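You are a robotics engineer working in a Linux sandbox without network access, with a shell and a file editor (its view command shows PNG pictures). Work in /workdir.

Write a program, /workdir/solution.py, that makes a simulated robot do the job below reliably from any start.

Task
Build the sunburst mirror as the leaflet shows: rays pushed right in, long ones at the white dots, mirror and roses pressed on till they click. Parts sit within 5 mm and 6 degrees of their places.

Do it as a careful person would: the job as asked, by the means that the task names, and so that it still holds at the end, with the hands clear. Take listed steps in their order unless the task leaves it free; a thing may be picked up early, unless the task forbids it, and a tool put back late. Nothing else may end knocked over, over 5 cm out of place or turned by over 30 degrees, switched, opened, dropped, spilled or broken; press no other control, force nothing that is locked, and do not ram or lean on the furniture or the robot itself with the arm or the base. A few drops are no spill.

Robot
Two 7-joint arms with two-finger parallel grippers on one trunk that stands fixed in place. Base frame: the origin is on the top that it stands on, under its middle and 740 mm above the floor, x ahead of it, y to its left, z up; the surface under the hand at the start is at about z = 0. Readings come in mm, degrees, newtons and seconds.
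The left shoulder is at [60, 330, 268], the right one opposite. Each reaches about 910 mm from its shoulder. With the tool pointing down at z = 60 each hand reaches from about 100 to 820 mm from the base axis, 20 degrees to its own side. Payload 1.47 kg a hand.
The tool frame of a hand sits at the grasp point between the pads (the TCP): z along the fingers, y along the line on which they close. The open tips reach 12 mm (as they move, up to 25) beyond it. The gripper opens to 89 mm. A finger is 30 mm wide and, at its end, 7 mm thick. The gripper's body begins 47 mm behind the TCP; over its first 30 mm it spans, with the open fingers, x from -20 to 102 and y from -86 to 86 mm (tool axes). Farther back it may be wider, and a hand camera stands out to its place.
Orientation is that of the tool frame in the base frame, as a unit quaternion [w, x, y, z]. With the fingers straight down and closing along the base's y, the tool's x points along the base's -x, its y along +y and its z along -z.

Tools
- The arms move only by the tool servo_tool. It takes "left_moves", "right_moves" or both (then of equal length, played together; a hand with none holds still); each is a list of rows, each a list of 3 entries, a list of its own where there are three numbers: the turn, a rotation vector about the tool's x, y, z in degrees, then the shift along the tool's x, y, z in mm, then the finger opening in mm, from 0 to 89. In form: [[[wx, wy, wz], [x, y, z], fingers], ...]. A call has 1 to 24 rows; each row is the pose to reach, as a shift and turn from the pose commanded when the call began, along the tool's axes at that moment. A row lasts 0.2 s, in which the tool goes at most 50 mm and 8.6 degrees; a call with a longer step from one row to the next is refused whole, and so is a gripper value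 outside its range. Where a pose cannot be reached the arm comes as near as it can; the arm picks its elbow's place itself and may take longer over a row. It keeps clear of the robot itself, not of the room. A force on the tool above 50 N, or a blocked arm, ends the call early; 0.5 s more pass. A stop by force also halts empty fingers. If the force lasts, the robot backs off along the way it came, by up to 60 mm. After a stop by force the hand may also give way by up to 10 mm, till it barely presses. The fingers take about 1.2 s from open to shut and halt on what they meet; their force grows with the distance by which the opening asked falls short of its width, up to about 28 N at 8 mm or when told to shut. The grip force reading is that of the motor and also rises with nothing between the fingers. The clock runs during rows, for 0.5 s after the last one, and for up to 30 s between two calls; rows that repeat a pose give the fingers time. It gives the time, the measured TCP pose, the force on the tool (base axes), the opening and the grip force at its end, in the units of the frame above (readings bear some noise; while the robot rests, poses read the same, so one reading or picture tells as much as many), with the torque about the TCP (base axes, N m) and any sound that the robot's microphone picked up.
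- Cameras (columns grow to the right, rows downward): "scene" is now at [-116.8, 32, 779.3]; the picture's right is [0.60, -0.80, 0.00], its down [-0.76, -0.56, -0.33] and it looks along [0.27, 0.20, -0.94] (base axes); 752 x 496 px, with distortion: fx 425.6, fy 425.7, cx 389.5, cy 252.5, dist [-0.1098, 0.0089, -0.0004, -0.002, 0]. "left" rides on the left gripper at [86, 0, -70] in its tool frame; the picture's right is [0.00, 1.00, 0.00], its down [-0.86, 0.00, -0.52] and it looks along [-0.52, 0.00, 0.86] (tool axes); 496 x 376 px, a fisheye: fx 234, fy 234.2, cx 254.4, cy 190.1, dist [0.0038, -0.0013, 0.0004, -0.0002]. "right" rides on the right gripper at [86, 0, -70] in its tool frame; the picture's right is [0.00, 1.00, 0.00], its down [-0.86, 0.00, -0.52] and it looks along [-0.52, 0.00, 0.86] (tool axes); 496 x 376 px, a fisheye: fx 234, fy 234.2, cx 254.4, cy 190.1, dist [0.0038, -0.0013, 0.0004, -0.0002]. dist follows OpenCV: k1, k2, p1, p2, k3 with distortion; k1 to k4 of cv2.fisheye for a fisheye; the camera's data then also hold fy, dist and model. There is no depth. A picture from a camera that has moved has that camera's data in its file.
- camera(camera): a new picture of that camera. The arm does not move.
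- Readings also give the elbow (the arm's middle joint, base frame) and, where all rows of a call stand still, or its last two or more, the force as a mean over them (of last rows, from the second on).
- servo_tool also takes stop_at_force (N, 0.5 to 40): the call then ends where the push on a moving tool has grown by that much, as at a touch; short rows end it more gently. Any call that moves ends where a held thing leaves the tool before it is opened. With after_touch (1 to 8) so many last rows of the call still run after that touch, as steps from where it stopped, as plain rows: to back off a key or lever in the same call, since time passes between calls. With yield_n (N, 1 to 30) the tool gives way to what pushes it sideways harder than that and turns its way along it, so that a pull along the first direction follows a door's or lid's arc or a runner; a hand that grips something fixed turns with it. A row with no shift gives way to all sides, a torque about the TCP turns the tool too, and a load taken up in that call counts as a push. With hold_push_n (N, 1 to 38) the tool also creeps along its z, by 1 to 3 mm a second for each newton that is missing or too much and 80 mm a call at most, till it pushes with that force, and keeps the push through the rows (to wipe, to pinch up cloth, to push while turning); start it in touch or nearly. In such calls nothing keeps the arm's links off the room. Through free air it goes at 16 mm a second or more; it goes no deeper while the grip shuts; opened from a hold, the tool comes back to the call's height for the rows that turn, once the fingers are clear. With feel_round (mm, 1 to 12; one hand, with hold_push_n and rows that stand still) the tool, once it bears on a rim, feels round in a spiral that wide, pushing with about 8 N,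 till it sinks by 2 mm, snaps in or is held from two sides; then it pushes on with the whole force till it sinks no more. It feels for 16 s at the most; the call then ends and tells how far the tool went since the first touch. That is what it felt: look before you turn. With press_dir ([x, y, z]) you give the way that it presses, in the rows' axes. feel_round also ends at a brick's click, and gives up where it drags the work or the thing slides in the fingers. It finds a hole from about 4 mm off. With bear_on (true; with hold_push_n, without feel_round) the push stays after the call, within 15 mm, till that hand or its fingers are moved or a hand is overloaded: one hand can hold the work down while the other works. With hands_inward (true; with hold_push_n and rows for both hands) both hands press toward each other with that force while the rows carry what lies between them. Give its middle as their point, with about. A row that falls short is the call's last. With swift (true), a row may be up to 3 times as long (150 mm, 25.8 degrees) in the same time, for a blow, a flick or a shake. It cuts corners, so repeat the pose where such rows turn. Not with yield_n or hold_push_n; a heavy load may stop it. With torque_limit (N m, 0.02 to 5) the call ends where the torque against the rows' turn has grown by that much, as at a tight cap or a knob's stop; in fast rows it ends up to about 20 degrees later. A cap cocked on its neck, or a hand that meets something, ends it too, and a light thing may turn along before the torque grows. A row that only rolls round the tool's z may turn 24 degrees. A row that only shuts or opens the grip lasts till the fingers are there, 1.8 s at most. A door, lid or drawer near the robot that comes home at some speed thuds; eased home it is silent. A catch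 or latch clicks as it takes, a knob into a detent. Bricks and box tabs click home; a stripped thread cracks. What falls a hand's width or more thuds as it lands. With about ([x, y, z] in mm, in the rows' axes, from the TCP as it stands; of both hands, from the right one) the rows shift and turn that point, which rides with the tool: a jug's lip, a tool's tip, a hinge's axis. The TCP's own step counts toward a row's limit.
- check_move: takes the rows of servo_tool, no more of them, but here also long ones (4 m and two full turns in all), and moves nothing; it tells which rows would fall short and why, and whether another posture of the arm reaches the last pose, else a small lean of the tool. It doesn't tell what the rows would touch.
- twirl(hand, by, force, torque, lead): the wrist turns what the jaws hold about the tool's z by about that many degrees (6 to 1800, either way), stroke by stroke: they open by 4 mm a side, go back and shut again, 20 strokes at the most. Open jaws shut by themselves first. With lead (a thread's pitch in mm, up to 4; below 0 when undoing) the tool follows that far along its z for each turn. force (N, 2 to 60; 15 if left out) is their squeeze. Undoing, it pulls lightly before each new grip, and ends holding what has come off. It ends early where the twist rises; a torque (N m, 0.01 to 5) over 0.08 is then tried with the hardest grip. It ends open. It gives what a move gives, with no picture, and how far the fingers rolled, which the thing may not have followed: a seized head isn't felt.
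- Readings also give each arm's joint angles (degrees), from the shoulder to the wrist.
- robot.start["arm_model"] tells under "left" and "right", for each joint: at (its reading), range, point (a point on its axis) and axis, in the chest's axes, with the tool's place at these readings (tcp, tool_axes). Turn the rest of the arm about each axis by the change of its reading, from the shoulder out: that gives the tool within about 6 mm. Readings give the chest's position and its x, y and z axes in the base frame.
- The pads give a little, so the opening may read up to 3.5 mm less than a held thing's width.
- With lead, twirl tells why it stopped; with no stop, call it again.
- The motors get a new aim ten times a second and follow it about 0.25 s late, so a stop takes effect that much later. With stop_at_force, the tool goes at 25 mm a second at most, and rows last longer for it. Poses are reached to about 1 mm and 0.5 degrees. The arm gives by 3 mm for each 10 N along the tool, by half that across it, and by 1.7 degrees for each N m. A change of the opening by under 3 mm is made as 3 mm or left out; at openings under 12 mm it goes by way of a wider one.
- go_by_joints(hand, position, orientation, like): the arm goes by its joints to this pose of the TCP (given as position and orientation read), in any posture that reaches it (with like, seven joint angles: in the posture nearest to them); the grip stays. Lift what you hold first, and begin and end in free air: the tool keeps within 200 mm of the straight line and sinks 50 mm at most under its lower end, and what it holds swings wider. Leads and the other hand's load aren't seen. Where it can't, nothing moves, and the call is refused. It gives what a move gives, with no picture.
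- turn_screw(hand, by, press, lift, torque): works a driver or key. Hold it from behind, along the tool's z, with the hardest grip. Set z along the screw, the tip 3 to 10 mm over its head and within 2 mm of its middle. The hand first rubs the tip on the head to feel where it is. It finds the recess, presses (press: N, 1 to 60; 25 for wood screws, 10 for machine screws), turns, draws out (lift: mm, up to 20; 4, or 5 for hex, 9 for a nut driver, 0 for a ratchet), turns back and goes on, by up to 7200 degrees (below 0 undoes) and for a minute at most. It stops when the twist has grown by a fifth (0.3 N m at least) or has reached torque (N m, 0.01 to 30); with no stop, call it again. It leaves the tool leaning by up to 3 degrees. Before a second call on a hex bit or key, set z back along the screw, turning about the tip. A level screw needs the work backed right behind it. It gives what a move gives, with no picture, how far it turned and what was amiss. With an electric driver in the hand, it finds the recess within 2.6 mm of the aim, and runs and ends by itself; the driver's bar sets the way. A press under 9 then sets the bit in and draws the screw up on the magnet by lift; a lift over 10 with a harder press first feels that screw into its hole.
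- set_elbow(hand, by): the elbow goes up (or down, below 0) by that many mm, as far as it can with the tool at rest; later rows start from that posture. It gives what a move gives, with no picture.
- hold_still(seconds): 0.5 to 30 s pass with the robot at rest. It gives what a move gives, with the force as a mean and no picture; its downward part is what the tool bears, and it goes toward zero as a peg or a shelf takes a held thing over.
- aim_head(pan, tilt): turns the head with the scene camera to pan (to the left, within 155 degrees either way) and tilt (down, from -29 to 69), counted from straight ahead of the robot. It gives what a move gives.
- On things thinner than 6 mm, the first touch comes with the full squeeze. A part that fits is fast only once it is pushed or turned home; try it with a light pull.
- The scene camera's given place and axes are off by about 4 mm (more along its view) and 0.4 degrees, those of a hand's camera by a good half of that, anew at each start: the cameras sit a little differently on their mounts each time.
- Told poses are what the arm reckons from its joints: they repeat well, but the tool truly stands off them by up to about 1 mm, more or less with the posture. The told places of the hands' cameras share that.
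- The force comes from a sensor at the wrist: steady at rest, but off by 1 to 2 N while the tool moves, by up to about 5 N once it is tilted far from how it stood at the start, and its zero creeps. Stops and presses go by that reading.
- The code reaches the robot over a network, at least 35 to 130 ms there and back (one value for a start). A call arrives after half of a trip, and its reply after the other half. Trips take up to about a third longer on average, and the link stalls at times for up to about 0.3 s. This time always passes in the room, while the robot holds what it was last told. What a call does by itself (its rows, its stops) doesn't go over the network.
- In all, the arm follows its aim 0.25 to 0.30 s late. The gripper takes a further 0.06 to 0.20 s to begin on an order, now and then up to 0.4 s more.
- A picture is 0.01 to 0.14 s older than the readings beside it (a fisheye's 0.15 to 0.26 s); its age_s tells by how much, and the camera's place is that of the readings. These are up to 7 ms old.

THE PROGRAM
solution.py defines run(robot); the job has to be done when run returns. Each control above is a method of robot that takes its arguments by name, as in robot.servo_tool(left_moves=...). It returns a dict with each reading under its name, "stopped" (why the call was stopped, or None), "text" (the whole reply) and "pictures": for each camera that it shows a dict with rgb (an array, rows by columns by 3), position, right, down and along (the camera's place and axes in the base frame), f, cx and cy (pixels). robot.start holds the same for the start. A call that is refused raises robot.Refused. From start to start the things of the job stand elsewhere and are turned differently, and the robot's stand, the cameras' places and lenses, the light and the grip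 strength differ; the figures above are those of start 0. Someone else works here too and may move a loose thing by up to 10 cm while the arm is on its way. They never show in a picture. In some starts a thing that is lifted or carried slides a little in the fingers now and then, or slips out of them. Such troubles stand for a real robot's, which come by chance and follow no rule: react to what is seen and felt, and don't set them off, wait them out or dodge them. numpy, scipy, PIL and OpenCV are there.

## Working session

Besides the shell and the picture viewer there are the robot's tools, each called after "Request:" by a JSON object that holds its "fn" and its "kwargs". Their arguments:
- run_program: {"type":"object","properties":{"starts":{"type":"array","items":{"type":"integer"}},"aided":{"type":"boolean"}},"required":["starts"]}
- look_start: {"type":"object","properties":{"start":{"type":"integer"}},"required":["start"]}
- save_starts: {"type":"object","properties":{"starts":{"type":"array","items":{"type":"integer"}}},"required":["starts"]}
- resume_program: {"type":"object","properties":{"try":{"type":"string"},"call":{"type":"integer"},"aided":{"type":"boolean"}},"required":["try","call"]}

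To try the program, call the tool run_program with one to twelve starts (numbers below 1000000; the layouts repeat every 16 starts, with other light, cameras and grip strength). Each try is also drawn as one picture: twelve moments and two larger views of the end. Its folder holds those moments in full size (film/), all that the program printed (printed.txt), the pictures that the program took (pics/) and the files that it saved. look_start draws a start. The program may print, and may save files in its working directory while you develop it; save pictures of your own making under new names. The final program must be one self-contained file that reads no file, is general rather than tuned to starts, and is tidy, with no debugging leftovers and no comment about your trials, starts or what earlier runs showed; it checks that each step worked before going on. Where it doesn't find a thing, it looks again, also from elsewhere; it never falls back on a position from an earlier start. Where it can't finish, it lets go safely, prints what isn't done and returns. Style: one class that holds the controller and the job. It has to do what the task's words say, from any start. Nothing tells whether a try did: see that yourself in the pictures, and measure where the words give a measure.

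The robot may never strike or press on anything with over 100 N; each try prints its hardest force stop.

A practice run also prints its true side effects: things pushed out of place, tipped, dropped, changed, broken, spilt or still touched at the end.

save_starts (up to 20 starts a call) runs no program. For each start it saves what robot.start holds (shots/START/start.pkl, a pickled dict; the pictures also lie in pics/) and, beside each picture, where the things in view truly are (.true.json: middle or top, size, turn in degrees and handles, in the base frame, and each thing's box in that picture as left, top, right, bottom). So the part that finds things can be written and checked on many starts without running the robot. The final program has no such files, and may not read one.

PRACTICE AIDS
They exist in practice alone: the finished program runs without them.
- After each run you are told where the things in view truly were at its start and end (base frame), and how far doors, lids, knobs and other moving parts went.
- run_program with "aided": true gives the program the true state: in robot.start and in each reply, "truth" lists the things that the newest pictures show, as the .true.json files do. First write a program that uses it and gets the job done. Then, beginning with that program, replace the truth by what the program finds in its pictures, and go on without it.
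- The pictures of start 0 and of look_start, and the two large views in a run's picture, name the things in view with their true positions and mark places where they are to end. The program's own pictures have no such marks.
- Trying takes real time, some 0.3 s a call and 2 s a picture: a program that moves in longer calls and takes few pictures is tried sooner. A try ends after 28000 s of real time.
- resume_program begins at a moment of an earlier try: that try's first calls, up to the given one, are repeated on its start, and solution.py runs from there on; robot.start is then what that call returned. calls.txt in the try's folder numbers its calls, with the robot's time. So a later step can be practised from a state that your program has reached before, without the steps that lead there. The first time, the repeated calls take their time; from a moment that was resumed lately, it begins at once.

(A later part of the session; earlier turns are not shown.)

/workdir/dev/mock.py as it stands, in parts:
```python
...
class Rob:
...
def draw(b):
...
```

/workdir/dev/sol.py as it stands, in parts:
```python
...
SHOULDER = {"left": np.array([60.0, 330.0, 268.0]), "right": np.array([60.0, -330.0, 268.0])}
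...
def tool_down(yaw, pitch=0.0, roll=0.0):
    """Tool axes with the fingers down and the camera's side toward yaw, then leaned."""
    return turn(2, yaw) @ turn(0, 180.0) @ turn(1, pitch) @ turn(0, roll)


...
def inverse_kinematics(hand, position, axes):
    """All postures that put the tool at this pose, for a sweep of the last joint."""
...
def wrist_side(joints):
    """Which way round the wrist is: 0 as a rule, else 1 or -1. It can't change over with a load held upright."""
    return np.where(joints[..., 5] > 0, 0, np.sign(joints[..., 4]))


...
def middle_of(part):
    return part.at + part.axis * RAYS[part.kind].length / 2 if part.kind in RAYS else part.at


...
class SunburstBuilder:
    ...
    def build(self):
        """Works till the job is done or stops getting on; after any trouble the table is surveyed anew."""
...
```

```bash
cd /workdir; sed -n 520,1058p src/30_class.py
```

```text
        for site in sorted(tried, key=lambda site: site.cost):
            if site.cost < np.inf and all(self.plan_grasps(self.seated(peg, site), [], hub=site) for peg in pegs):
                return site
        raise RuntimeError("there is no room to build")

    def plan_steps(self, site):
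        """Gives a site the order of its rays, and for each the hub's pose that opens its lane. Returns the cost."""
        rays, lanes = (room[:, 0] for room in self.star_room(site.at[None], site.yaw))
        order = sorted(range(12), key=lambda i: (i >= 6, min(lanes[i], ROOMY)))
        site.steps, cost = [], 400 * np.exp(-site.spare / 8)
        for count, i in enumerate(order):
            hub, spare = site, min([lanes[i], *rays[order[:count]]])
            if lanes[i] < min(ROOMY, site.spare):
                hub, spare = self.open_lane(site, i, order[:count])
                cost += DETOUR + hub_shift(hub, site)
            plans = self.plan_grasps(self.seated(self.places[i], hub), self.fixed_slabs(), hub=hub).values()
            if spare < 2.5 or not plans:
                return np.inf
            cost += min(plan.cost + self.relay_cost(plan.hand, self.places[i].kind) for plan in plans)
            cost += 70 * np.exp(-max(lanes[i], spare) / 8)
            site.steps.append(Record(place=self.places[i], hub=hub, spare=spare))
        return cost

    def open_lane(self, site, index, present):
        """The pose to which the hub is best slid, with those rays in it, to open a lane; and the room it has there."""
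        grid, turns = level_grid(site.at, 42, 3.0), np.arange(-14, 14.1, 2.0)
        rays, lanes = np.stack([self.star_room(grid, site.yaw + turned) for turned in turns], 2)
        star = rays[present].min(0, initial=99)
        cells, middle = np.indices(star.shape), np.reshape(star.shape, (3, 1, 1, 1)) // 2
        for share in (0.75, 0.5, 0.25):
            star = np.minimum(star, ndimage.map_coordinates(star, middle + share * (cells - middle), order=1) + 2)
        spare = np.minimum(star, lanes[index])
        cost = 200 * np.exp(-spare / 6) + norm(grid - site.at) + 2.5 * np.abs(turns)[:, None, None]
        best = np.unravel_index(cost.argmin(), cost.shape)
        return Record(kind="hub", at=grid[best[1:]], yaw=site.yaw + turns[best[0]]), spare[best]

    def needed_shift(self, place):
        """Where the hub has to be brought before this place is filled; None if it stands well as it is."""
        step = next((step for step in self.site.steps if step.place is place), None)
        hub, spare = (step.hub, step.spare) if step else (self.site, self.site.spare)
        rays, lanes = self.star_room(self.hub.at[None], self.hub.yaw)
        room = min(lanes[i] if other is place else rays[i] if other.filled else np.inf
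                   for i, other in enumerate(self.places[:12]))
        allowed = self.slack if room > min(0.6 * spare, ROOMY) else 3
        return hub if hub_shift(self.hub, hub) > allowed else None

    def relay_cost(self, hand, kind):
        """What it adds that the other hand has to pass this one the parts of a kind."""
        far = [norm((middle_of(part) - SHOULDER[hand])[:2]) > 690 for part in self.loose if part.kind == kind]
        return 14 * np.mean(far) if far else 0

    # ------------------------------------------------------------ taking and putting down

    def reach_down(self, hand, position, axes):
        """Lowers the open fingers to a grasp, feeling for anything in their way."""
        self.move(hand, position + 12 * UP - 20 * axes[:, 2], axes=axes, pace=15)
        if self.move(hand, position + 12 * UP, position + 2 * UP, pace=5, stop_at_force=6):
            raise RuntimeError("the fingers met something on their way down")
        self.move(hand, position, axes=axes)

    def grasp(self, part, plan):
        """Looks at a loose part from just above and grips it. Gives False if the plan has gone stale."""
        hand, shape = plan.hand, KIT[part.kind]
        self.set_fingers(hand, max(shape.opening, 44))
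        self.travel(hand, plan.joints)
        if self.see_part(self.look(hand), part) > 9 or not grasp_pose(part, plan.style):
            return False
        position, axes = grasp_pose(part, plan.style)
        self.opening[hand] = shape.opening
        self.reach_down(hand, position, axes)
        self.set_fingers(hand, shape.closing)
        if not self.grips(hand) or abs(self.width(hand) - shape.width) > 2.5 + 0.06 * shape.width:
            raise RuntimeError(f"the fingers missed a part ({part.kind})")
        position, axes = self.position(hand), self.axes(hand)
        balls = part_balls(part)
        balls[:, :3] = (balls[:, :3] - position) @ axes
        self.held = Record(hand=hand, part=part, style=plan.style, balls=balls, axes=axes,
                           at=(part.at - position) @ axes * (1, 0, 1))
        self.loose = [other for other in self.loose if other is not part]
        return True

    def take(self, part, plan):
        """Grips a loose part and lifts it. Gives False if the plan has gone stale."""
        if self.grasp(part, plan):
            lifted = self.position(plan.hand) + 12 * UP
            self.move(plan.hand, lifted, lifted - 62 * self.held.axes[:, 2], pace=16)
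        return bool(self.held)

    def let_go(self, hand):
        """Opens the fingers just clear of what they hold and lifts them away."""
        self.held = None
        self.set_fingers(hand, min(max(self.width(hand), 8) + 10, 89))
        self.rise(hand)

    def rise(self, hand):
        position = self.position(hand) - 12 * self.axes(hand)[:, 2]
        self.move(hand, position, at_height(position, max(position[2], SAFE_Z + 50)), pace=18)

    def plan_laying(self, laid, turned):
        """A plan to lay the held part down like this, turned so far about the vertical since it was taken."""
        held = self.held
        axes = turn(2, turned) @ held.axes
        if laid.kind in RAYS:
            axes = grasp_pose(laid, Record(spin=held.style.spin, pitch=0, roll=0, slide=0))[1]
            axes = axes @ turn(0, held.style.roll) @ turn(1, held.style.pitch)
        position, opening = laid.at - axes @ held.at, KIT[laid.kind].width + 10
        fingers = finger_balls(opening - 10)
        position = position + max(0.5, 1.5 - (position[2] + fingers[:, :3] @ axes[2] - fingers[:, 3]).min()) * UP
        return self.plan_reach(held.hand, [position, position + 76 * UP], axes, arm_balls(held.hand, opening, held.balls),
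                               wrist_side(self.joints(held.hand)))

    def lay(self, laid, plan):
        part = self.held.part
        self.travel(plan.hand, plan.joints)
        self.move(plan.hand, plan.path[0] + 30 * UP, axes=plan.axes)
        if not self.move(plan.hand, plan.path[0] + 2 * UP, pace=5, stop_at_force=5):
            self.move(plan.hand, plan.path[0], axes=plan.axes)
        vars(part).update(vars(laid))
        if part is not self.hub:
            self.loose.append(part)
        self.let_go(plan.hand)

    def lay_aside(self, goals=None):
        """Lays the held part on a free spot, off the star's ground, where it can be taken to suit one of the goals."""
        part, giver = self.held.part, self.held.hand
        takers = [cheapest(goals).hand if goals else min(HANDS, key=lambda hand: self.awkwardness(hand, self.site.at))]
        slabs = self.slabs(without=part)
        room = self.free_room(slabs + ([] if part is self.hub else self.working_ground()))
        spots = self.scene.table.grid[::4, ::4].reshape(-1, 3)
        spots = spots[(room(spots) > 28) & (table_inset(self.scene.table, spots) > 50)]
        turns = self.random.uniform(-180, 180, len(spots))
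        balls = part_balls(part)
        points = spots[:, None] + (balls[:, :3] - middle_of(part)) @ turn(2, turns).transpose(0, 2, 1)
        spare = (np.minimum(room(points), table_inset(self.scene.table, points) - 10) - balls[:, 3]).min(1)
        cost = 60 * np.exp(-spare / 15) + self.awkwardness(giver, spots) + 0.01 * norm(spots - self.site.at)
        cost += np.min([self.awkwardness(hand, spots) for hand in takers], 0) + 0.01 * norm(spots - self.position(giver))
        options = []
        for i in [i for i in np.argsort(cost) if spare[i] > 12][:80]:
            if part.kind in RAYS:
                ray = RAYS[part.kind]
                axis = heading(yaw_of(part.axis) + turns[i]) + (ray.head_radius - ROD_RADIUS) / ray.head_at * UP
                laid = Record(kind=part.kind, at=at_height(spots[i] - axis * ray.length / 2, ROD_RADIUS), axis=axis / norm(axis))
            else:
                laid = Record(kind=part.kind, at=spots[i], yaw=part.yaw + turns[i])
            plan = self.plan_laying(laid, turns[i])
            retake = plan and cheapest(self.plan_grasps(laid, slabs, takers), goals)
            if retake:
                options.append((cost[i] + plan.cost + retake.cost, laid, plan))
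            if len(options) == 6:
                break
        if not options:
            raise RuntimeError(f"there is no spot to lay a part ({part.kind}) down")
        self.lay(*min(options, key=lambda option: option[0])[1:])

    def pass_on(self, part, goals=None):
        """Takes a part in whatever way it can be had and lays it where it can be taken well."""
        for _ in range(4):
            plan = cheapest(self.plan_grasps(part, self.slabs(without=part), plain=False))
            if not plan:
                break
            if self.take(part, plan):
                return self.lay_aside(goals)
        raise RuntimeError(f"a part ({part.kind}) is out of reach")

    def fetch(self, parts, goals):
        """Gets one of these parts into a hand in a way that suits one of the goal plans, which it returns."""
        def direct(part):
            return cheapest(self.plan_grasps(part, self.slabs(without=part), {hand for hand, _ in goals}), goals)

        def indirect_cost(part):
            plan = cheapest(self.plan_grasps(part, self.slabs(without=part), plain=False))
            return plan.cost + DETOUR + cheapest(goals).cost if plan else np.inf

        part = min(parts, key=lambda part: getattr(direct(part), "cost", None) or indirect_cost(part))
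        passed = False
        for _ in range(6):
            plan = direct(part)
            if not plan or not passed and plan.cost > indirect_cost(part):
                self.pass_on(part, goals)
                passed = True
            elif self.take(part, plan):
                goal = plan.goal
                reach = self.plan_reach(goal.hand, goal.path, goal.axes, goal.balls, wrist_side(self.joints(goal.hand)))
                if reach:
                    return Record(**vars(reach), style=goal.style)
                self.lay_aside(goals)
        raise RuntimeError(f"a part ({part.kind}) could not be taken")

    def carry_hub(self, goal):
        """Carries the bare hub to a pose. Any of its dots may come to point along that pose's yaw."""
        self.fetch([self.hub], self.plan_grasps(goal, self.fixed_slabs()))
        poses = [Record(kind="hub", at=goal.at, yaw=yaw) for yaw in goal.yaw + np.arange(0, 360, 60)]
        plans = [self.plan_laying(laid, laid.yaw - self.hub.yaw) for laid in poses]
        if not any(plans):
            raise RuntimeError("the hub's site is out of reach")
        self.lay(poses[0], min(filter(None, plans), key=lambda plan: plan.cost))

    def slide_hub(self, goal):
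        """Takes the hub by its peg and shifts it so slowly that its rays stay in."""
        plan = cheapest(self.plan_grasps(self.hub, self.fixed_slabs()))
        if not plan:
            raise RuntimeError("the hub is out of reach")
        if not self.grasp(self.hub, plan):
            return
        hand, turned = plan.hand, turn(2, wrap(goal.yaw - self.hub.yaw, 60))
        lifted = self.aim[hand] + 1.5 * UP
        self.move(hand, lifted)
        track = np.linspace(lifted, lifted + goal.at - self.hub.at, 21)[1:]
        self.move(hand, *track, axes=turned @ self.axes(hand))
        self.move(hand, self.aim[hand] - 1.5 * UP)
        self.hub.at, self.hub.yaw = goal.at, self.hub.yaw + yaw_of(turned[:, 0])
        self.let_go(hand)

    def set_hub(self, goal):
        if self.fitted() or hub_shift(self.hub, goal) < 30:
            self.slide_hub(goal)
        else:
            self.carry_hub(goal)
        self.check([place for place in self.places if place.filled or place.kind == "mirror"])

    # ------------------------------------------------------------ fitting

    def held_point(self):
        """Where the readings put the tip of the held ray, or the foot of another held part."""
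        return self.position(self.held.hand) + self.axes(self.held.hand) @ self.held.at

    def touch_down(self, expected, free):
        """Lowers the held ray till its tip touches, and tells how far above the expected point that is."""
        hand = self.held.hand
        aim = self.aim[hand] + expected - self.held_point()
        for height in np.arange(2.5, -5, -0.9):
            push = (self.feel(hand, aim + height * UP) - free)[2]
            if push > 0.6:
                return (self.held_point() - expected)[2] + GRIP_GIVE * push
        return -np.inf

    def line_up(self, mouth, seat, free):
        """Brings the held ray's tip exactly to this point, with its head off the table."""
        hand = self.held.hand
        for _ in range(4):
            miss, axes = mouth - self.held_point(), self.axes(hand)
            if (self.force(hand) - free)[2] > 1:
                raised = Rotation.from_rotvec(1.5 * np.cross(seat.axis, UP), degrees=True).as_matrix() @ axes
                self.move(hand, self.aim[hand] + (axes - raised) @ self.held.at, axes=raised, rest=3)
            elif norm(np.cross(miss, seat.axis)) > 0.8:
                self.feel(hand, self.aim[hand] + 0.8 * miss)
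            else:
                break

    def insert_ray(self, place, hand, axes):
        """Feels for the hub's top with the held ray's tip, which gives the hole's height, and pushes the ray in."""
        seat, tip = self.seated(place), axes @ self.held.at
        on_top = at_height(seat.at + (HOLE_DEPTH - 7) * seat.axis, HUB_TOP + ROD_RADIUS)
        self.move(hand, on_top - tip + 55 * UP, on_top - tip + 10 * UP, axes=axes, pace=16, rest=4)
        free = self.force(hand)
        error = self.touch_down(on_top, free)
        if abs(error) > 3.5:
            return False
        mouth, raised = seat.at + LANE * seat.axis + error * UP, self.aim[hand] + 5 * UP
        over_mouth = at_height(mouth - tip, raised[2])
        self.move(hand, raised, raised, over_mouth, over_mouth, over_mouth, mouth - tip, pace=6, rest=3)
        self.line_up(mouth, seat, free)
        place.filled, place.gap, self.held = True, LANE, None
        if self.width(hand) > FLATS:
            self.advance(place, hand, HOLE_DEPTH - FUNNEL_DEPTH / 2)
            self.square_up(hand, seat)
        self.slide_in(place, hand, free)
        return True

    def advance(self, place, hand, gap):
        """Slides the gripped ray along its hole till it stands out by this much."""
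        self.move(hand, self.aim[hand] + (gap - place.gap) * self.seated(place).axis, pace=1.5, rest=3)
        place.gap = gap

    def square_up(self, hand, seat):
        """Rolls a gripped ray that has its tip in the hub, a little at a time, till its flats face the fingers."""
        position, axes = self.aim[hand], self.axes(hand)
        for _ in range(3):
            if self.width(hand) < FLATS:
                break
            for opening, roll in ((18, -8), (0, 8), (18, 0)):
                rolled = Rotation.from_rotvec(roll * seat.axis, degrees=True).as_matrix()
                self.set_fingers(hand, opening)
                self.move(hand, seat.at + rolled @ (position - seat.at), axes=rolled @ axes)
            self.set_fingers(hand, 0)

    def slide_in(self, place, hand, free):
        """Slides a gripped ray to the bottom of its hole. It bears down a little, or the hub would slide along."""
        depth = HOLE_DEPTH - place.gap
        if depth < FUNNEL_DEPTH:
            if depth > 0:
                self.feel(hand, self.aim[hand] + FUNNEL_SLOPE * (FUNNEL_DEPTH - depth) * UP)
            self.advance(place, hand, HOLE_DEPTH - FUNNEL_DEPTH)
        for _ in range(5):
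            load = (self.force(hand) - free)[2]
            if 0.4 < load < 2.8:
                break
            self.feel(hand, self.aim[hand] + np.clip(0.45 * (load - 1.4), -1, 1) * UP)
        self.advance(place, hand, -OVERSHOOT)
        self.let_go(hand)
        self.check([place])

    def push_in(self, place):
        """Grips a ray that sits askew or not right in and slides it home; one that is barely in is drawn out."""
        self.check([place])
        if place.home:
            return
        ray = self.seated(place)
        slabs = [slab for slab in self.slabs(without=self.hub) if slab_distance(outline(ray), slab[1]) > 0]
        plan = cheapest(self.plan_grasps(ray, slabs, hub=self.hub))
        if not plan:
            raise self.out_of_reach(place)
        self.set_fingers(plan.hand, RAYS[place.kind].opening)
        self.travel(plan.hand, plan.joints)
        if self.see_hub(self.look(plan.hand)) > 12:
            raise RuntimeError("the hub has moved")
        ray = self.seated(place)
        position, axes = grasp_pose(ray, plan.style)
        self.reach_down(plan.hand, position + place.gap * ray.axis, axes)
        free = self.feel(plan.hand, self.aim[plan.hand])
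        self.set_fingers(plan.hand, 0)
        if place.gap < HOLE_DEPTH - 5:
            self.square_up(plan.hand, ray)
            self.slide_in(place, plan.hand, free)
        else:
            self.advance(place, plan.hand, LANE + 2)
            self.let_go(plan.hand)
            place.filled, ray.at = False, ray.at + place.gap * ray.axis
            self.loose.append(ray)

    def out_of_reach(self, place):
        """The trouble to raise when a place can't be reached. From then on the hub is kept closer to its site."""
        self.slack = 4.0
        return RuntimeError(f"the place for a part ({place.kind}) is out of reach")

    def press(self, hand, home, hardest):
        """Presses down till a click, and eases off. Tells how far above the height home the tool came to rest.

        Only the last few mm take the hardest force. The tool gives way sideways, so that the hub stays put.
        """
        free, lag = self.force(hand), self.aim[hand] - self.position(hand)
        force, self.clicked = np.zeros(3), False
        for _ in range(45):
            short = self.position(hand)[2] - home
            if self.clicked or short < -5 or force[2] > (hardest if short < 5 else 6):
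                break
            force = self.feel(hand, self.aim[hand] + at_height(ARM_GIVE * force * (force[2] > 1.5), -2.0)) - free
        self.feel(hand, self.position(hand) + lag)
        return short

    def press_on(self, place, hand, axes):
        """Sets the held mirror or rose on its peg and presses it down."""
        home = self.seated(place).at - axes @ self.held.at
        self.move(hand, home + 55 * UP, home + 15 * UP, axes=axes, pace=14)
        self.feel(hand, self.aim[hand] + self.seated(place).at + 12 * UP - self.held_point())
        short = self.press(hand, home[2], 30)
        place.home, place.filled = self.clicked, self.clicked or short < 5
        if place.filled:
            self.let_go(hand)
            self.check([place])
        return place.filled

    def fit(self, place):
        """Fetches a part for this place of the hub and fits it, or lays it down if it sits badly in the fingers."""
        parts = [part for part in self.loose if part.kind == place.kind]
        if not parts:
            raise RuntimeError(f"a part ({place.kind}) was not found")
        goals = self.plan_grasps(self.seated(place), self.slabs(without=self.hub), hub=self.hub)
        if not goals:
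            raise self.out_of_reach(place)
        goal = self.fetch(parts, goals)
        self.travel(goal.hand, goal.joints)
        view = self.look(goal.hand)
        if self.see_hub(view) > 12:
            raise RuntimeError("the hub has moved")
        axes = grasp_pose(self.seated(place), goal.style)[1]
        if not (self.sits_well(view) and (self.insert_ray if place.kind in RAYS else self.press_on)(place, goal.hand, axes)):
            self.rise(goal.hand)
            self.lay_aside(goals)

    def sits_well(self, view):
        """Notes how far the held part has slid in the fingers, and tells whether it can be fitted so."""
        held, axes = self.held, self.axes(self.held.hand)
        if held.part.kind in ROUND:
            seen = (measure_socket if held.part.kind == "rose" else measure_mirror)(view, self.held_point())
            slid = 0 if seen is None else (seen - self.held_point()) @ axes[:, 0]
            held.at[0] += 0.7 * slid
            return abs(slid) < 5
        along = held.part.axis @ held.axes * (1, 0, 1)
        ray = Record(kind=held.part.kind, at=self.position(held.hand) + axes @ held.at, axis=axes @ along)
        slid = head_shift(view, ray) if held.style.spin else tip_shift(view, ray)
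        if slid is not None:
            held.at += slid * along
        return slid is not None and abs(slid) < 12

    def press_home(self, place):
        """Presses from above on a mirror or rose that sits on its peg but hasn't clicked."""
        part, shape = self.seated(place), ROUND[place.kind]
        plan = cheapest(self.plan_grasps(part, []))
        if not plan:
            raise self.out_of_reach(place)
        hand, top = plan.hand, part.at + (shape.height + FINGER_TIP) * UP
        self.set_fingers(hand, shape.pressing)
        self.travel(hand, plan.joints)
        self.move(hand, top + 12 * UP, axes=plan.axes, pace=14, rest=4)
        place.home = self.press(hand, top[2], shape.hardest) < 1 or self.clicked
        self.rise(hand)
        self.check([place])

    def check(self, places):
        """Inspects these places, and makes sure that no part has left the hub."""
        count = len(self.fitted())
        self.inspect(places)
        if len(self.fitted()) != count:
            raise RuntimeError("the hub doesn't hold what it should")

    def inspect(self, places):
        """Looks from above at these places of the hub, and at all filled ones if it has moved: what sits there, and how?"""
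        seen = []
        while places:
            first = places[0]
            yaw, out = self.hub.yaw + first.angle, {"long": 70, "short": 50}.get(first.kind, 0)
            view = self.view_from_above(self.hub.at + out * heading(yaw), 300, tuple(self.mounts) or HANDS, yaw, (-0.2, 0, 0.98))
            if not view:
                raise RuntimeError("the hub can't be looked at")
            if self.see_hub(view) > 4:
                places = places + [place for place in self.places if place.filled]
            roses = [place for place in self.places if place.kind == "rose"]
            if not any(place.filled for place in roses):
                for place, angle in zip(roses, peg_angles(view, self.hub)):
                    place.angle = angle
            for place in self.places:
                seat = self.seated(place)
                far_end = seat.at + RAYS[place.kind].length * seat.axis if place.kind in RAYS else seat.at
                if place is first or place not in seen and in_clear_view(view, far_end):
                    self.judge(place, measure_fit(view, seat) if place.kind in self.stages_begun else None)
                    seen.append(place)
            places = [place for place in places if place not in seen]

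    def judge(self, place, fit):
        """Notes whether a place is filled and its part home. A mirror or rose is home once it has clicked."""
        place.filled, place.gap = bool(fit), fit[0] if fit else 0.0
        most = WORST_FIT if place.home else GOOD_FIT
        place.home = place.filled and (np.hypot(max(fit[0], 0), fit[1]) < most if place.kind in RAYS else place.home)

    # ------------------------------------------------------------ the job

    def free_hands(self):
        """Brings both hands up, with whatever they hold laid down."""
        for hand in HANDS:
            if self.held and self.held.hand == hand:
                self.rise(hand)
                try:
                    self.lay_aside()
                except RuntimeError:
                    if self.held:
                        self.move(hand, at_height(self.position(hand), FINGER_TIP), pace=5, stop_at_force=5)
                    self.let_go(hand)
            elif self.position(hand)[2] < SAFE_Z + 25:
                self.let_go(hand)

    def strays(self):
        """The loose parts that lie in the way of the work."""
        ground = self.working_ground()
        return [part for part, balls in zip(self.loose, map(part_balls, self.loose))
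                if (slab_distance(ground, balls[:, :3]) - balls[:, 3]).min() < 5]

    def work(self):
        """Does the next step of the job. Gives False when none is left."""
        stage = self.stage()
        near = [hand for hand in self.uncalibrated if norm((self.hub.at - SHOULDER[hand])[:2]) < 620]
        begun = [place for place in self.places if place.kind == stage and place.filled and not place.home]
        if near:
            self.calibrate(near[0])
        elif not self.site:
            self.measure_racks()
            self.site = self.choose_site()
        elif begun:
            (self.push_in if stage in RAYS else self.press_home)(max(begun, key=lambda place: place.gap))
        elif stage not in self.stages_begun:
            self.check([place for place in self.places if place.filled])
            self.stages_begun.append(self.stage())
        elif stage in STAGES:
            order = [step.place for step in self.site.steps] + self.places
            self.work_toward(next(place for place in order if place.kind == stage and not place.filled))
        else:
            return False
        return True

    def work_toward(self, place):
        """Clears the ground, sets the hub or fills the place, whichever is due. The mirror covers the hub's handle."""
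        if not self.fitted():
            self.hub.yaw = self.site.yaw + wrap(self.hub.yaw - self.site.yaw, 60)
        if any(part.kind in ROUND for part in self.fitted()):
            self.fit(place)
        elif self.strays():
            self.pass_on(self.strays()[0])
        elif self.needed_shift(place):
            self.set_hub(self.needed_shift(place))
        else:
            self.fit(place)

    def stage(self):
        return next((place.kind for place in self.places if not place.home), "done")

    def build(self):
        """Works till the job is done or stops getting on; after any trouble the table is surveyed anew."""
        troubled, troubles, most_home, patience = True, 0, 0, PATIENCE
        for _ in range(MOST_STEPS):
            try:
                if troubled:
                    self.free_hands()
                    self.explore()
                    troubled = False
                if not self.work():
                    break
            except (RuntimeError, self.robot.Refused) as trouble:
                print(f"Looking again: {trouble}.")
                troubled, troubles = True, troubles + 1
            home = sum(place.home for place in self.places)
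            most_home, patience = max(home, most_home), PATIENCE if home > most_home else patience - 1
            if not patience or troubles > MOST_TROUBLES:
                break
        self.finish()

    def finish(self):
        """Lets go, takes the hands away and says what is left undone."""
        try:
            self.free_hands()
            for hand in sorted(HANDS, key=lambda hand: self.position(hand)[2]):
                self.travel(hand, PARKED)
        except (RuntimeError, self.robot.Refused) as trouble:
            print(f"The arms are not parked: {trouble}.")
        undone = [f"{place.kind} at {place.angle} degrees" for place in self.places if not place.home]
        print(f"Not fitted: {', '.join(undone)}." if undone else "The sunburst mirror is built.")


def run(robot):
    SunburstBuilder(robot).build()
```

```bash
cd /workdir; cat dev/hook.py; cat dev/build.sh dev/mockall.sh; cat dev/mock.py
```

```text
# ======== dev hook
import pickle, traceback, time, os, sys
np.set_printoptions(precision=1, suppress=True, linewidth=220)
KN = {'hub': 'hub', 'long': 'long rosebud', 'short': 'short pearl', 'mirror': 'mirror', 'rose': 'paper rose'}
OPT = dict()  # OPTIONS
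T0 = time.time()
class Proxy:
    def __init__(s, r): s.r = r; s.start = r.start; s.Refused = r.Refused; s.n = OPT.get('call', 0); s.truth = r.start.get('truth'); s.f = open('log.txt', 'w'); s.b = None; s.last = None; s.all = []
    def log(s, *a): print(f"{s.n:4d} {s.b.state['t']:6.1f}", *a, file=s.f, flush=True)
    def near(s, kind, at):
        c = [t for t in s.truth or [] if KN[kind] in t['name'] and 'rack' not in t['name']]
        t = min(c, key=lambda t: norm(np.array(t['centre']) - at), default=None)
        return t if t and norm((np.array(t['centre']) - at)[:2]) < 30 else None
    def __getattr__(s, name):
        def f(**k):
            s.n += 1; b = s.b
            if time.time() - T0 > OPT.get('cap', 2100): raise TimeoutError('cap')
            try: o = getattr(s.r, name)(**k)
            except s.Refused as e: s.log('REFUSED', name, e, k.get('like'), b.joints(k.get('hand', 'left'))); raise
            if o.get('truth'): s.truth = o['truth']
            s.all.append((s.n, name, {a: v for a, v in o.items() if a not in ('pictures', 'text')}))
            ex = [l for l in o['text'].splitlines() if l.startswith('heard') or 'reach' in l or 'would' in l]
            if o['stopped'] or ex: s.log('!!', name, str(o['stopped'])[:110], [l[:200] for l in ex])
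            if name == 'go_by_joints' and np.abs(np.array(o[k['hand'] + '_joint angles']) - k['like']).max() > 10: s.log('!! posture', np.array(k['like']), o[k['hand'] + '_joint angles'])
            if b.held and name != 'camera' and s.truth:
                h = b.held; p = np.array(o[h.hand + '_position']); R = Rotation.from_quat(np.roll(o[h.hand + '_orientation'], -1)).as_matrix()
                m = h.at + (middle_of(h.part) - h.part.at + UP * {'hub': 16.5, 'mirror': 5.5, 'rose': 14.7}.get(h.part.kind, 0)) @ h.axes
                t = s.near(h.part.kind, p + R @ m)
                if t:
                    d = (t['centre'] - p) @ R - m
                    if s.last is None or s.last[0] is not h or norm(d - s.last[1]) > 1.8: s.last = (h, d); s.log('   inhand', h.part.kind, d, 'tilt', t['tilt'], 'w', o[h.hand + '_grip_width'], o[h.hand + '_grip_force'])
            return o
        return f
class Dev(SunburstBuilder):
    def log(b, *a): b.robot.log(*a)
    def err(b, part):
        t = b.robot.near(part.kind, middle_of(part))
        return '' if not t else f"err {(middle_of(part) - t['centre'])[:2]} {wrap((yaw_of(part.axis) if part.kind in RAYS else part.yaw) - t['yaw'], 120):.1f} z{t['centre'][2]} tilt{t['tilt']}"
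    def see_hub(b, v):
        m = super().see_hub(v); h = measure_hub(v, b.scene, 0)
        b.log('  hub', b.hub.at[:2], round(b.hub.yaw, 2), f'moved {m:.1f} n{len(h.angles)} sc{h.scale:.3f} mf{h.misfit:.2f}', b.err(b.hub)); return m
    def see_part(b, v, p):
        m = super().see_part(v, p)
        if p.kind != 'hub': b.log('  part', p.kind, middle_of(p), f"moved {m:.1f} mf{getattr(p, 'misfit', 0):.1f}", b.err(p))
        return m
    def calibrate(b, h): super().calibrate(h); b.log('calib', h, h in b.mounts and np.round(b.mounts[h], 2).tolist())
    def explore(b):
        b.log('explore'); super().explore(); s = b.scene
        b.log('scene', s.table.centre, s.table.half, s.leaflet.foot, round(s.leaflet.yaw), s.tall, list(s.racks), ''.join(p.kind[0] for p in b.loose))
        pickle.dump((s.table, s.leaflet, s.tall, [b.hub] + b.loose), open(f'world{b.robot.n}.pkl', 'wb')); b.world = b.robot.n
    def set_hub(b, g): b.log('SETHUB', g.at[:2], g.yaw); super().set_hub(g)
    def grasp(b, p, plan): b.log(' take', p.kind, plan.hand, middle_of(p), [getattr(plan.style, a) for a in ('spin', 'pitch', 'roll', 'slide')], round(plan.cost)); return super().grasp(p, plan)
    def lay(b, l, plan): b.log(' lay', l.kind, plan.hand, middle_of(l), round(plan.cost)); return super().lay(l, plan)
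    def feel(b, h, s):
        f = super().feel(h, s); b.log('      feel', b.position(h), b.position(h) - s, np.round(f @ b.axes(h), 2).tolist()); return f
    def set_fingers(b, h, g):
        super().set_fingers(h, g)
        if 0 < g < 11 or g == 28: b.log('      grip', round(g, 2), b.width(h), b.state[h + '_grip_force'])
    def touch_down(b, *a): r = super().touch_down(*a); b.log('  touch', round(r, 2)); return r
    def sits_well(b, v): a = b.held.at.copy(); r = super().sits_well(v); b.log('  sits', b.held.part.kind, b.held.style.spin, r, a, b.held.at - a); return r
    def judge(b, p, f): super().judge(p, f); p.aside = f[1] if f else 0
    def square_up(b, h, s): w = b.width(h); super().square_up(h, s); w > FLATS and b.log('  SQUARE', w, b.width(h))
    def let_go(b, h): b.log('      feel-end', np.round(b.force(h) @ b.axes(h), 2).tolist()); super().let_go(h)
    def fit(b, p): b.log('FIT', p.kind, p.angle); return super().fit(p)
    def push_in(b, p): b.log('PUSH', p.kind, p.angle, round(p.gap, 1)); return super().push_in(p)
    def press_home(b, p): b.log('PRESS', p.kind, p.angle); return super().press_home(p)
    def choose_site(b): s = super().choose_site(); b.log('site', s.at, s.yaw, round(s.cost), round(s.spare), [(x.place.angle, x.hub.at[:2] - s.at[:2], x.hub.yaw - s.yaw, round(x.spare)) for x in s.steps if x.hub is not s]); return s
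    def inspect(b, places):
        super().inspect(places); o = []; H = b.robot.near('hub', b.hub.at)
        for p in b.places:
            t = b.robot.near(p.kind, middle_of(b.seated(p)))
            if p.filled or any(p is q for q in places): o.append(f"{p.kind[0]}{p.angle}:{f'{p.gap:.1f}' + (f'/{p.aside:.0f}' if abs(p.aside) > 1.5 else '') if p.filled else 'EMPTY'}" + (f"({norm((np.array(t['centre']) - H['centre'])[:2]) - norm((middle_of(b.seated(p)) - b.hub.at)[:2]):.1f},{t['centre'][2]:.0f})" if t and H else ''))
        b.log('  inspect', *o)
    def work(b):
        pickle.dump({k: v for k, v in vars(b).items() if k not in ('robot', 'state', 'scene')} | dict(racks=b.scene.racks), open(f'state{b.robot.n}.pkl', 'wb'))
        if sum(p.home for p in b.places) >= OPT.get('upto', 99): return False
        try: return super().work()
        except (RuntimeError, b.robot.Refused) as e:
            b.log('TROUBLE', e); OPT['troubles'] = OPT.get('troubles', 99) - 1
            if OPT['troubles'] < 0: return False
            raise
def run(robot):
    p = Proxy(robot); b = p.b = Dev(p); t = time.time()
    if 'call' in OPT:
        d = pickle.load(open(f"/workdir/runs/{OPT['run']}/state{OPT['call']}.pkl", 'rb')); w = pickle.load(open(f"/workdir/runs/{OPT['run']}/world{d['world']}.pkl", 'rb'))
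        b.scene = Record(table=w[0], leaflet=w[1], tall=w[2], racks=d.pop('racks')); vars(b).update(d); b.snap_to_racks(); pickle.dump(w, open(f'world{b.world}.pkl', 'wb'))
        b.explore = lambda: vars(b).pop('explore')
    try: b.build()
    except Exception: traceback.print_exc(limit=-3, file=sys.stdout)
    pickle.dump(p.all, open('replies.pkl', 'wb'))
    print('calls', p.n, 'real', round(time.time() - t), 'cpu', round(time.process_time()))
#!/bin/bash
# build.sh [dev-hook] [options]
cd /workdir; cat src/*.py > dev/sol.py
if [ -n "$1" ]; then cat dev/sol.py dev/$1.py | sed "s/^OPT = dict()  # OPTIONS/OPT = dict($2)/" > solution.py; else cp dev/sol.py solution.py; fi
#!/bin/bash
cd /workdir; export OMP_NUM_THREADS=1 OPENBLAS_NUM_THREADS=1
L=${@:-$(seq 0 15)}
echo $L | tr ' ' '\n' | xargs -P2 -I{} sh -c 'python3 dev/mock.py {} > /tmp/mock{}.txt 2>&1'
for i in $L; do uniq /tmp/mock$i.txt | tail -n 4 | sed "s/  */ /g; s/\. / /g; s/\.\]/]/g; s/\[ /[/g; s/array//; s/'//g; s/aside_//g; s/ at \([0-9]*\) degrees/\1/g" | cut -c1-260; done
"""Offline run of the planning with perfect kinematics and no vision."""
import sys,time,pickle,copy,collections;sys.path.insert(0,'/workdir/dev')
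from sol import *
np.set_printoptions(precision=0,suppress=True,linewidth=200)
W=pickle.load(open('/workdir/dev/worlds.pkl','rb'))
class Rob:
    class Refused(Exception):pass
    def __init__(s): s.q={h:PARKED.copy() for h in HANDS};s.g={h:89 for h in HANDS};s.n=0;s.b=None;s.worst=np.full(6,999.);s.top=0;s.start=s.rep()
    def rep(s):
        d=dict(text='',stopped=None);s.n+=1
        for h in HANDS:
            o,f=forward_kinematics(h,s.q[h]);d[h+'_position']=o[0,-1];d[h+'_orientation']=np.roll(Rotation.from_matrix(f[0,-1]).as_quat(),1);d[h+'_joint angles']=s.q[h].copy()
            d[h+'_grip_width']=s.g[h] if s.g[h] else KIT[s.b.kind].width;d[h+'_ft_force']=np.zeros(3);d[h+'_grip_force']=20
            if s.b and s.b.held and s.b.held.hand==h: s.top=max(s.top,o[0,-1,2])
        return d
    def go_by_joints(s,hand,position,orientation,like): s.q[hand]=np.array(like);return s.rep()
    def servo_tool(s,**k):
        h='left' if 'left_moves' in k else 'right';rows=k[h+'_moves'];assert len(rows)<=24
        o,f=forward_kinematics(h,s.q[h]);o,f=o[0,-1],f[0,-1];last=np.zeros(3)
        for w,x,g in rows:
            assert norm(np.array(x)-last)<=50;last=np.array(x)
            s.q[h]=follow(h,s.q[h][None],o+f@x,f@Rotation.from_rotvec(w,degrees=True).as_matrix())[0];s.g[h]=g
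        s.worst=np.minimum(s.worst,s.b.clearances(h,s.q[h][None],arm_balls(h,max(g,10)))[0])
        return s.rep()
class M(SunburstBuilder):
    kind='hub'
    def explore(b):
        if b.scene:
            b.cnt['trouble']+=1
            if not b.site: raise SystemExit('nosite')
            return
        t,l,ta,p=copy.deepcopy(W[b.s]);b.hub=p[0];b.loose=p[1:];ta={4:[(np.array([-185,876,0.]),37.)],15:[(np.array([491,-878,0.]),37.)]}.get(b.s,ta);b.scene=Record(table=t,leaflet=l,tall=ta,racks=find_racks(t,b.loose))
        for x in b.loose:
            if x.kind in RAYS:x.at[2]=18
        b.first=b.slabs()
        b.snap_to_racks()
    def measure_racks(b): pass
    def line_up(b,*a): pass
    def look(b,c): return None
    def see_hub(b,v): return 0
    def see_part(b,v,p): b.kind=p.kind;return 0
    def sits_well(b,v): return True
    def calibrate(b,h): b.mounts[h]=0;b.uncalibrated.remove(h)
    def set_hub(b,p): b.cnt['hub']+=1;return super().set_hub(p)
    def lay_aside(b,t): b.cnt['aside_'+b.held.part.kind]+=1;return super().lay_aside(t)
    def press(b,*a): b.clicked=True;return 0
    def inspect(b,places):
        for p in places: p.home=p.filled;p.gap=0
    def touch_down(b,*a): return 0
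    def choose_site(b):
        t=time.time();r=super().choose_site();b.ts=time.time()-t;return r
    def fetch(b,parts,goals):
        g=super().fetch(parts,goals);b.log.append(f"{g.hand[0]}{g.cost:.0f}");return g
def draw(b):
    t=b.scene.table;S=0.42;im=np.full((int(800*S),int(1500*S),3),255,np.uint8)
    P=lambda p:(int((750-(p[1]-t.centre[1]))*S),int((400-(p[0]-t.centre[0]))*S))
    cv2.rectangle(im,P(t.centre[:2]-t.half),P(t.centre[:2]+t.half),(240,215,225),-1);l=b.scene.leaflet
    cv2.fillPoly(im,[np.array([P(l.foot+turn(2,l.yaw)@(x,y,0)) for x,y in((0,-218),(0,218),(210,218),(210,-218))])],(200,200,200))
    for c,r in b.scene.tall: cv2.circle(im,P(c),int(r*S),(255,160,0),2)
    for sl,col in((b.first,(170,170,170)),(b.slabs(),(0,0,200)),(b.fixed_slabs(),(0,0,0))):
        for a,e,r,_ in sl: cv2.line(im,P(a),P(e),col,max(1,int(2*r*S)))
    cv2.putText(im,str(b.s),(5,25),0,0.9,(0,120,0),2);return im
if __name__=='__main__':
  for s in map(int,sys.argv[1:] or range(16)):
    r=Rob();b=M(r);r.b=b;b.s=s;b.cnt=collections.Counter();b.log=[];b.ts=0;t=time.time()
    import sol;sol.PATIENCE=9
    b.build()
    print(s,b.site and (b.site.at[:2],b.site.yaw,round(b.site.cost),round(b.site.spare)),dict(b.cnt),' '.join(b.log),'calls',r.n,'worst',r.worst,'top',round(r.top),'t',round(b.ts),round(time.time()-t),flush=True)
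    cv2.imwrite(f'/tmp/w{s}.png',draw(b))
```

```bash
cd /workdir; dev/build.sh; time timeout 570 dev/mockall.sh 0 9 10 5 4 13
```

```text
The sunburst mirror is built.
0 (([344., 680]), np.float64(1.0), 84, 48) {hub: 1} l7 l95 l18 l8 l33 l36 l14 l7 l6 l6 l11 l9 l8 l3 l4 l34 l37 calls 353 worst [-1 8 29 4 49 3] top 164 t 9 27
 File "/workdir/dev/sol.py", line 1826, in free_hands
 self.lay_aside()
 ~~~~~~~~~~~~~~^^
TypeError: M.lay_aside() missing 1 required positional argument: t
The sunburst mirror is built.
10 (([390., -528]), np.float64(43.0), 248, 28) {short: 1, mirror: 1, hub: 1, long: 1} r37 r13 r22 r28 r9 r23 r22 r19 r21 r10 r5 r9 r13 r4 r4 r9 r34 calls 373 worst [10 10 20 16 52 3] top 170 t 11 31
The sunburst mirror is built.
5 (([214., -676]), np.float64(13.0), 165, 27) {short: 3, hub: 1} r7 r7 r17 r15 r8 r8 r14 r9 r34 r35 r33 r7 r7 r9 r6 r9 r7 calls 383 worst [6 11 39 152 52 3] top 211 t 9 35
The sunburst mirror is built.
4 (([-68., 704]), np.float64(32.0), 538, 16) {short: 1, rose: 1, hub: 4} l10 l4 l28 l27 l23 l51 l16 l6 l22 l9 l15 l24 l17 l34 l2 l42 l12 calls 414 worst [3 8 3 50 52 -46] top 191 t 16 36
Looking again: the place for a part (long) is out of reach.
The sunburst mirror is built.
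13 (([24., 720]), np.float64(-2.0), 686, 7) {short: 3, rose: 1, hub: 5, trouble: 1} l9 l29 l7 l5 l45 l28 l21 l22 l7 l3 l14 l9 l21 l35 l6 l41 l58 calls 439 worst [9 0 35 52 52 1] top 170 t 15 41
real	1m53.192s
user	3m16.764s
sys	0m10.814s
```

```bash
cd /workdir; sed -i 's/def lay_aside(b,t)/def lay_aside(b,t=None)/' dev/mock.py; cat /tmp/mock9.txt | head -30; time timeout 570 dev/mockall.sh 9 1 2 3 6 7 11 12 14 15
```

```text
Looking again: there is no spot to lay a part (short) down.
Traceback (most recent call last):
  File "/workdir/dev/mock.py", line 67, in <module>
    b.build()
    ~~~~~~~^^
  File "/workdir/dev/sol.py", line 1884, in build
    self.free_hands()
    ~~~~~~~~~~~~~~~^^
  File "/workdir/dev/sol.py", line 1826, in free_hands
    self.lay_aside()
    ~~~~~~~~~~~~~~^^
TypeError: M.lay_aside() missing 1 required positional argument: 't'
Looking again: there is no spot to lay a part (short) down.
The sunburst mirror is built.
9 (([380., 256]), np.float64(42.0), 181, 41) {rose: 1, hub: 1, short: 6, trouble: 1} l9 l51 l36 r30 r6 r10 r12 l9 l27 r12 r8 l9 l10 r6 l6 r6 r9 calls 464 worst [13 12 33 17 49 -41] top 170 t 13 52
The sunburst mirror is built.
1 (([-68., -792]), np.float64(3.0), 91, 32) {hub: 1, short: 1, rose: 1} r36 r8 r10 r10 r9 r15 r10 r5 r7 r8 r10 r9 r7 r37 r37 r38 r7 calls 382 worst [-12 1 2 30 58 -1] top 218 t 9 37
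Looking again: there is no spot to lay a part (short) down.
Not fitted: short150, short210, short270, short330, mirror0, rose0, rose120, rose240.
2 (([362., 324]), np.float64(26.0), 317, 35) {long: 2, hub: 1, short: 20, trouble: 8} l13 l24 l9 l23 r16 r6 l18 l9 l16 calls 419 worst [20 10 42 12 49 -41] top 187 t 12 110
The sunburst mirror is built.
3 (([368., -558]), np.float64(32.0), 195, 30) {hub: 1} r7 r13 r23 r15 r9 r15 r14 r28 r33 r49 r7 r50 r54 r32 r5 r8 r9 calls 352 worst [24 10 5 6 52 -7] top 188 t 11 29
 File "/workdir/dev/mock.py", line 18, in servo_tool
 h=left if left_moves in k else right;rows=k[h+_moves];assert len(rows)<=24
 ^^^^^^^^^^^^^
AssertionError
The sunburst mirror is built.
7 (([-24., -718]), np.float64(18.0), 130, 33) {long: 1, hub: 1, rose: 1} r32 r5 r29 r8 r11 r15 r8 r16 r17 r8 r13 r8 r4 r35 r5 r8 r8 calls 373 worst [8 22 32 27 24 11] top 225 t 9 29
The sunburst mirror is built.
11 (([-64., -794]), np.float64(0.0), 86, 35) {rose: 2, hub: 1} r37 r6 r10 r11 r10 r14 r6 r6 r9 r10 r11 r15 r12 r35 r2 r6 r42 calls 365 worst [-1 14 40 30 67 2] top 240 t 9 31
The sunburst mirror is built.
12 (([406., 300]), np.float64(9.0), 461, 18) {long: 2, rose: 1, hub: 2, short: 5, mirror: 1} l8 l18 l6 l14 r18 r6 r20 r7 l8 l7 l27 l4 l21 l9 l8 l7 r7 calls 520 worst [36 18 3 17 52 9] top 168 t 18 64
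The sunburst mirror is built.
14 (([110., 726]), np.float64(21.0), 151, 30) {short: 2, rose: 1, hub: 1, mirror: 1} l36 l3 l10 l13 l9 l29 l9 l9 l8 l4 l13 l15 l34 l7 l6 l36 l33 calls 387 worst [10 18 11 29 -13 4] top 233 t 9 34
The sunburst mirror is built.
15 (([300., -778]), np.float64(49.0), 286, 15) {short: 1, hub: 1, hub: 1, long: 1} r4 r31 r7 r5 r8 r12 r35 r6 r7 r5 r8 r49 r7 r9 r4 r6 r49 calls 401 worst [58 2 2 105 50 -29] top 170 t 12 35
real	3m59.775s
user	7m4.056s
sys	0m22.984s
```

```bash
cd /workdir; cat > /tmp/d1.py <<'E'
import sys
from mock import *
import sol
class M2(M):
    def grasp(b,p,plan):
        print('take',p.kind,plan.hand,middle_of(p),[getattr(plan.style,a) for a in ('spin','pitch','roll','slide')],round(plan.cost),plan.joints,wrist_side(plan.joints))
        return super().grasp(p,plan)
    def lay(b,l,plan):
        print('  lay',l.kind,plan.hand,middle_of(l),round(plan.cost));return super().lay(l,plan)
    def lay_aside(b,g=None):
        try: return super().lay_aside(g)
        except RuntimeError as e:
            print('FAIL',e,{k:round(v.cost) for k,v in (g or {}).items()}); cv2.imwrite('/tmp/wf.png',draw(b)); pickle.dump((b.held,g,b.site,b.loose,b.hub,b.places,b.robot.q),open('/tmp/f.pkl','wb')); raise SystemExit
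s=int(sys.argv[1])
r=Rob();b=M2(r);r.b=b;b.s=s;b.cnt=collections.Counter();b.log=[];b.ts=0
b.build()
E
dev/py /tmp/d1.py 2
```

```text
take long right [145 141 18] [0, 0, 0, 0] 17 [7 65 91 118 -67 79 -140] 0.0
 lay long right [244 28 7] 8
take hub left [16 -154 0] [210, 0, 0, 0] 25 [25 40 79 119 -46 61 1] 0.0
 lay hub left [362 324 0] 13
take long left [244 28 7] [0, 0, 0, 0] 31 [70 -10 -12 151 0 38 101] 0.0
take long left [224 134 18] [0, 0, 0, 0] 39 [114 -73 -65 163 -62 81 2] 0.0
take long left [185 137 18] [0, -15, 0, 0] 57 [137 -60 -68 155 -53 86 16] 0.0
take long right [105 145 18] [180, 15, 0, 0] 67 [40 2 45 143 -4 20 3] 0.0
take long right [65 149 18] [0, 0, 0, 0] 27 [17 53 85 119 -59 69 -136] 0.0
take long left [25 153 18] [0, 0, 0, 0] 106 [-161 -70 -63 164 121 -77 -91] 1.0
 lay long left [212 -100 7] 36
take long left [212 -100 7] [0, 0, 0, 0] 34 [69 9 0 129 3 43 66] 0.0
take short right [191 -573 18] [0, 0, 0, 0] 24 [4 -64 -67 159 -59 73 -77] 0.0
 lay short right [212 -116 6] 18
take short left [212 -116 6] [0, 0, 0, 0] 18 [60 11 10 126 0 44 77] 0.0
take short right [156 -553 18] [0, 15, 0, 0] 28 [0 -86 -74 153 -59 92 -85] 0.0
 lay short right [196 -116 6] 11
take short left [196 -116 6] [0, 0, 0, 0] 23 [68 11 6 125 -4 45 -37] 0.0
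take short right [121 -534 18] [0, -15, 0, 0] 105 [-4 -22 -32 162 140 -44 117] 1.0
FAIL there is no spot to lay a part (short) down {('left', (0, -15)): 29, ('left', (180, 15)): 48, ('right', (0, -15)): 43}
```

View /tmp/wf.png

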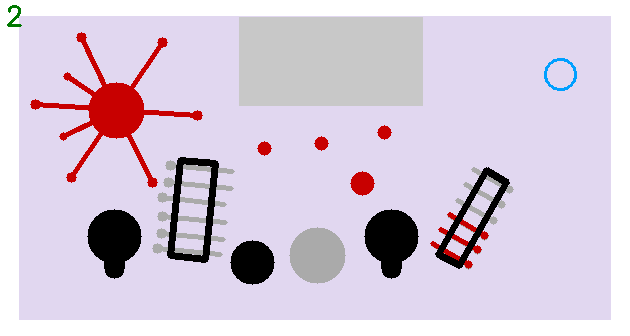

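```bash
cd /workdir; cat dev/ed.py; cat > /tmp/d2.py <<'E'
from sol import *
for r in range(150,900,50):
    out=[]
    for yaw in (0,90,180,270):
        q=inverse_kinematics('right',SHOULDER['right']*[1,1,0]+[r,0,25],tool_down(yaw))
        out.append((int((q[:,5]>10).sum()),int((q[:,5]<-10).sum())))
    print(r,out)
E
dev/py /tmp/d2.py
```

```text
import glob
class Ed:
    def __init__(s): s.t={p:open(p).read() for p in sorted(glob.glob('/workdir/src/*.py'))+['/workdir/dev/hook.py','/workdir/dev/mock.py']}
    def find(s,a):
        c=[p for p in s.t if a in s.t[p] and 'src' in p] or [p for p in s.t if a in s.t[p]];assert len(c)==1,c;return c[0]
    def rep(s,a,b,n=1):
        try: p=s.find(a);assert n==0 or s.t[p].count(a)==n,s.t[p].count(a);s.t[p]=s.t[p].replace(a,b)
        except Exception as e: print('FAILED rep',repr(a[:70]),e)
    def cut(s,a,b,new):
        try: p=s.find(a);t=s.t[p];assert t.count(a)==1,t.count(a);i=t.index(a);j=t.index(b,i+1) if b else len(t);s.t[p]=t[:i]+new+t[j:]
        except Exception as e: print('FAILED cut',repr(a[:70]),e)
    def __enter__(s): return s
    def __exit__(s,e,*_):
        for p,t in s.t.items(): open(p,'w').write(t)
150 [(0, 40), (0, 38), (0, 40), (0, 38)]
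200 [(0, 52), (0, 46), (0, 52), (0, 46)]
250 [(28, 48), (28, 44), (24, 48), (28, 44)]
300 [(37, 44), (37, 42), (28, 44), (37, 42)]
350 [(41, 36), (41, 36), (32, 36), (41, 36)]
400 [(33, 32), (33, 32), (24, 32), (33, 32)]
450 [(33, 28), (33, 30), (24, 30), (33, 30)]
500 [(27, 20), (27, 22), (20, 22), (27, 22)]
550 [(31, 12), (31, 14), (24, 14), (31, 14)]
600 [(27, 0), (27, 0), (20, 0), (27, 0)]
650 [(23, 0), (23, 0), (16, 0), (23, 0)]
700 [(15, 0), (15, 0), (8, 0), (15, 0)]
750 [(0, 0), (0, 0), (0, 0), (0, 0)]
800 [(0, 0), (0, 0), (0, 0), (0, 0)]
850 [(0, 0), (0, 0), (0, 0), (0, 0)]
```

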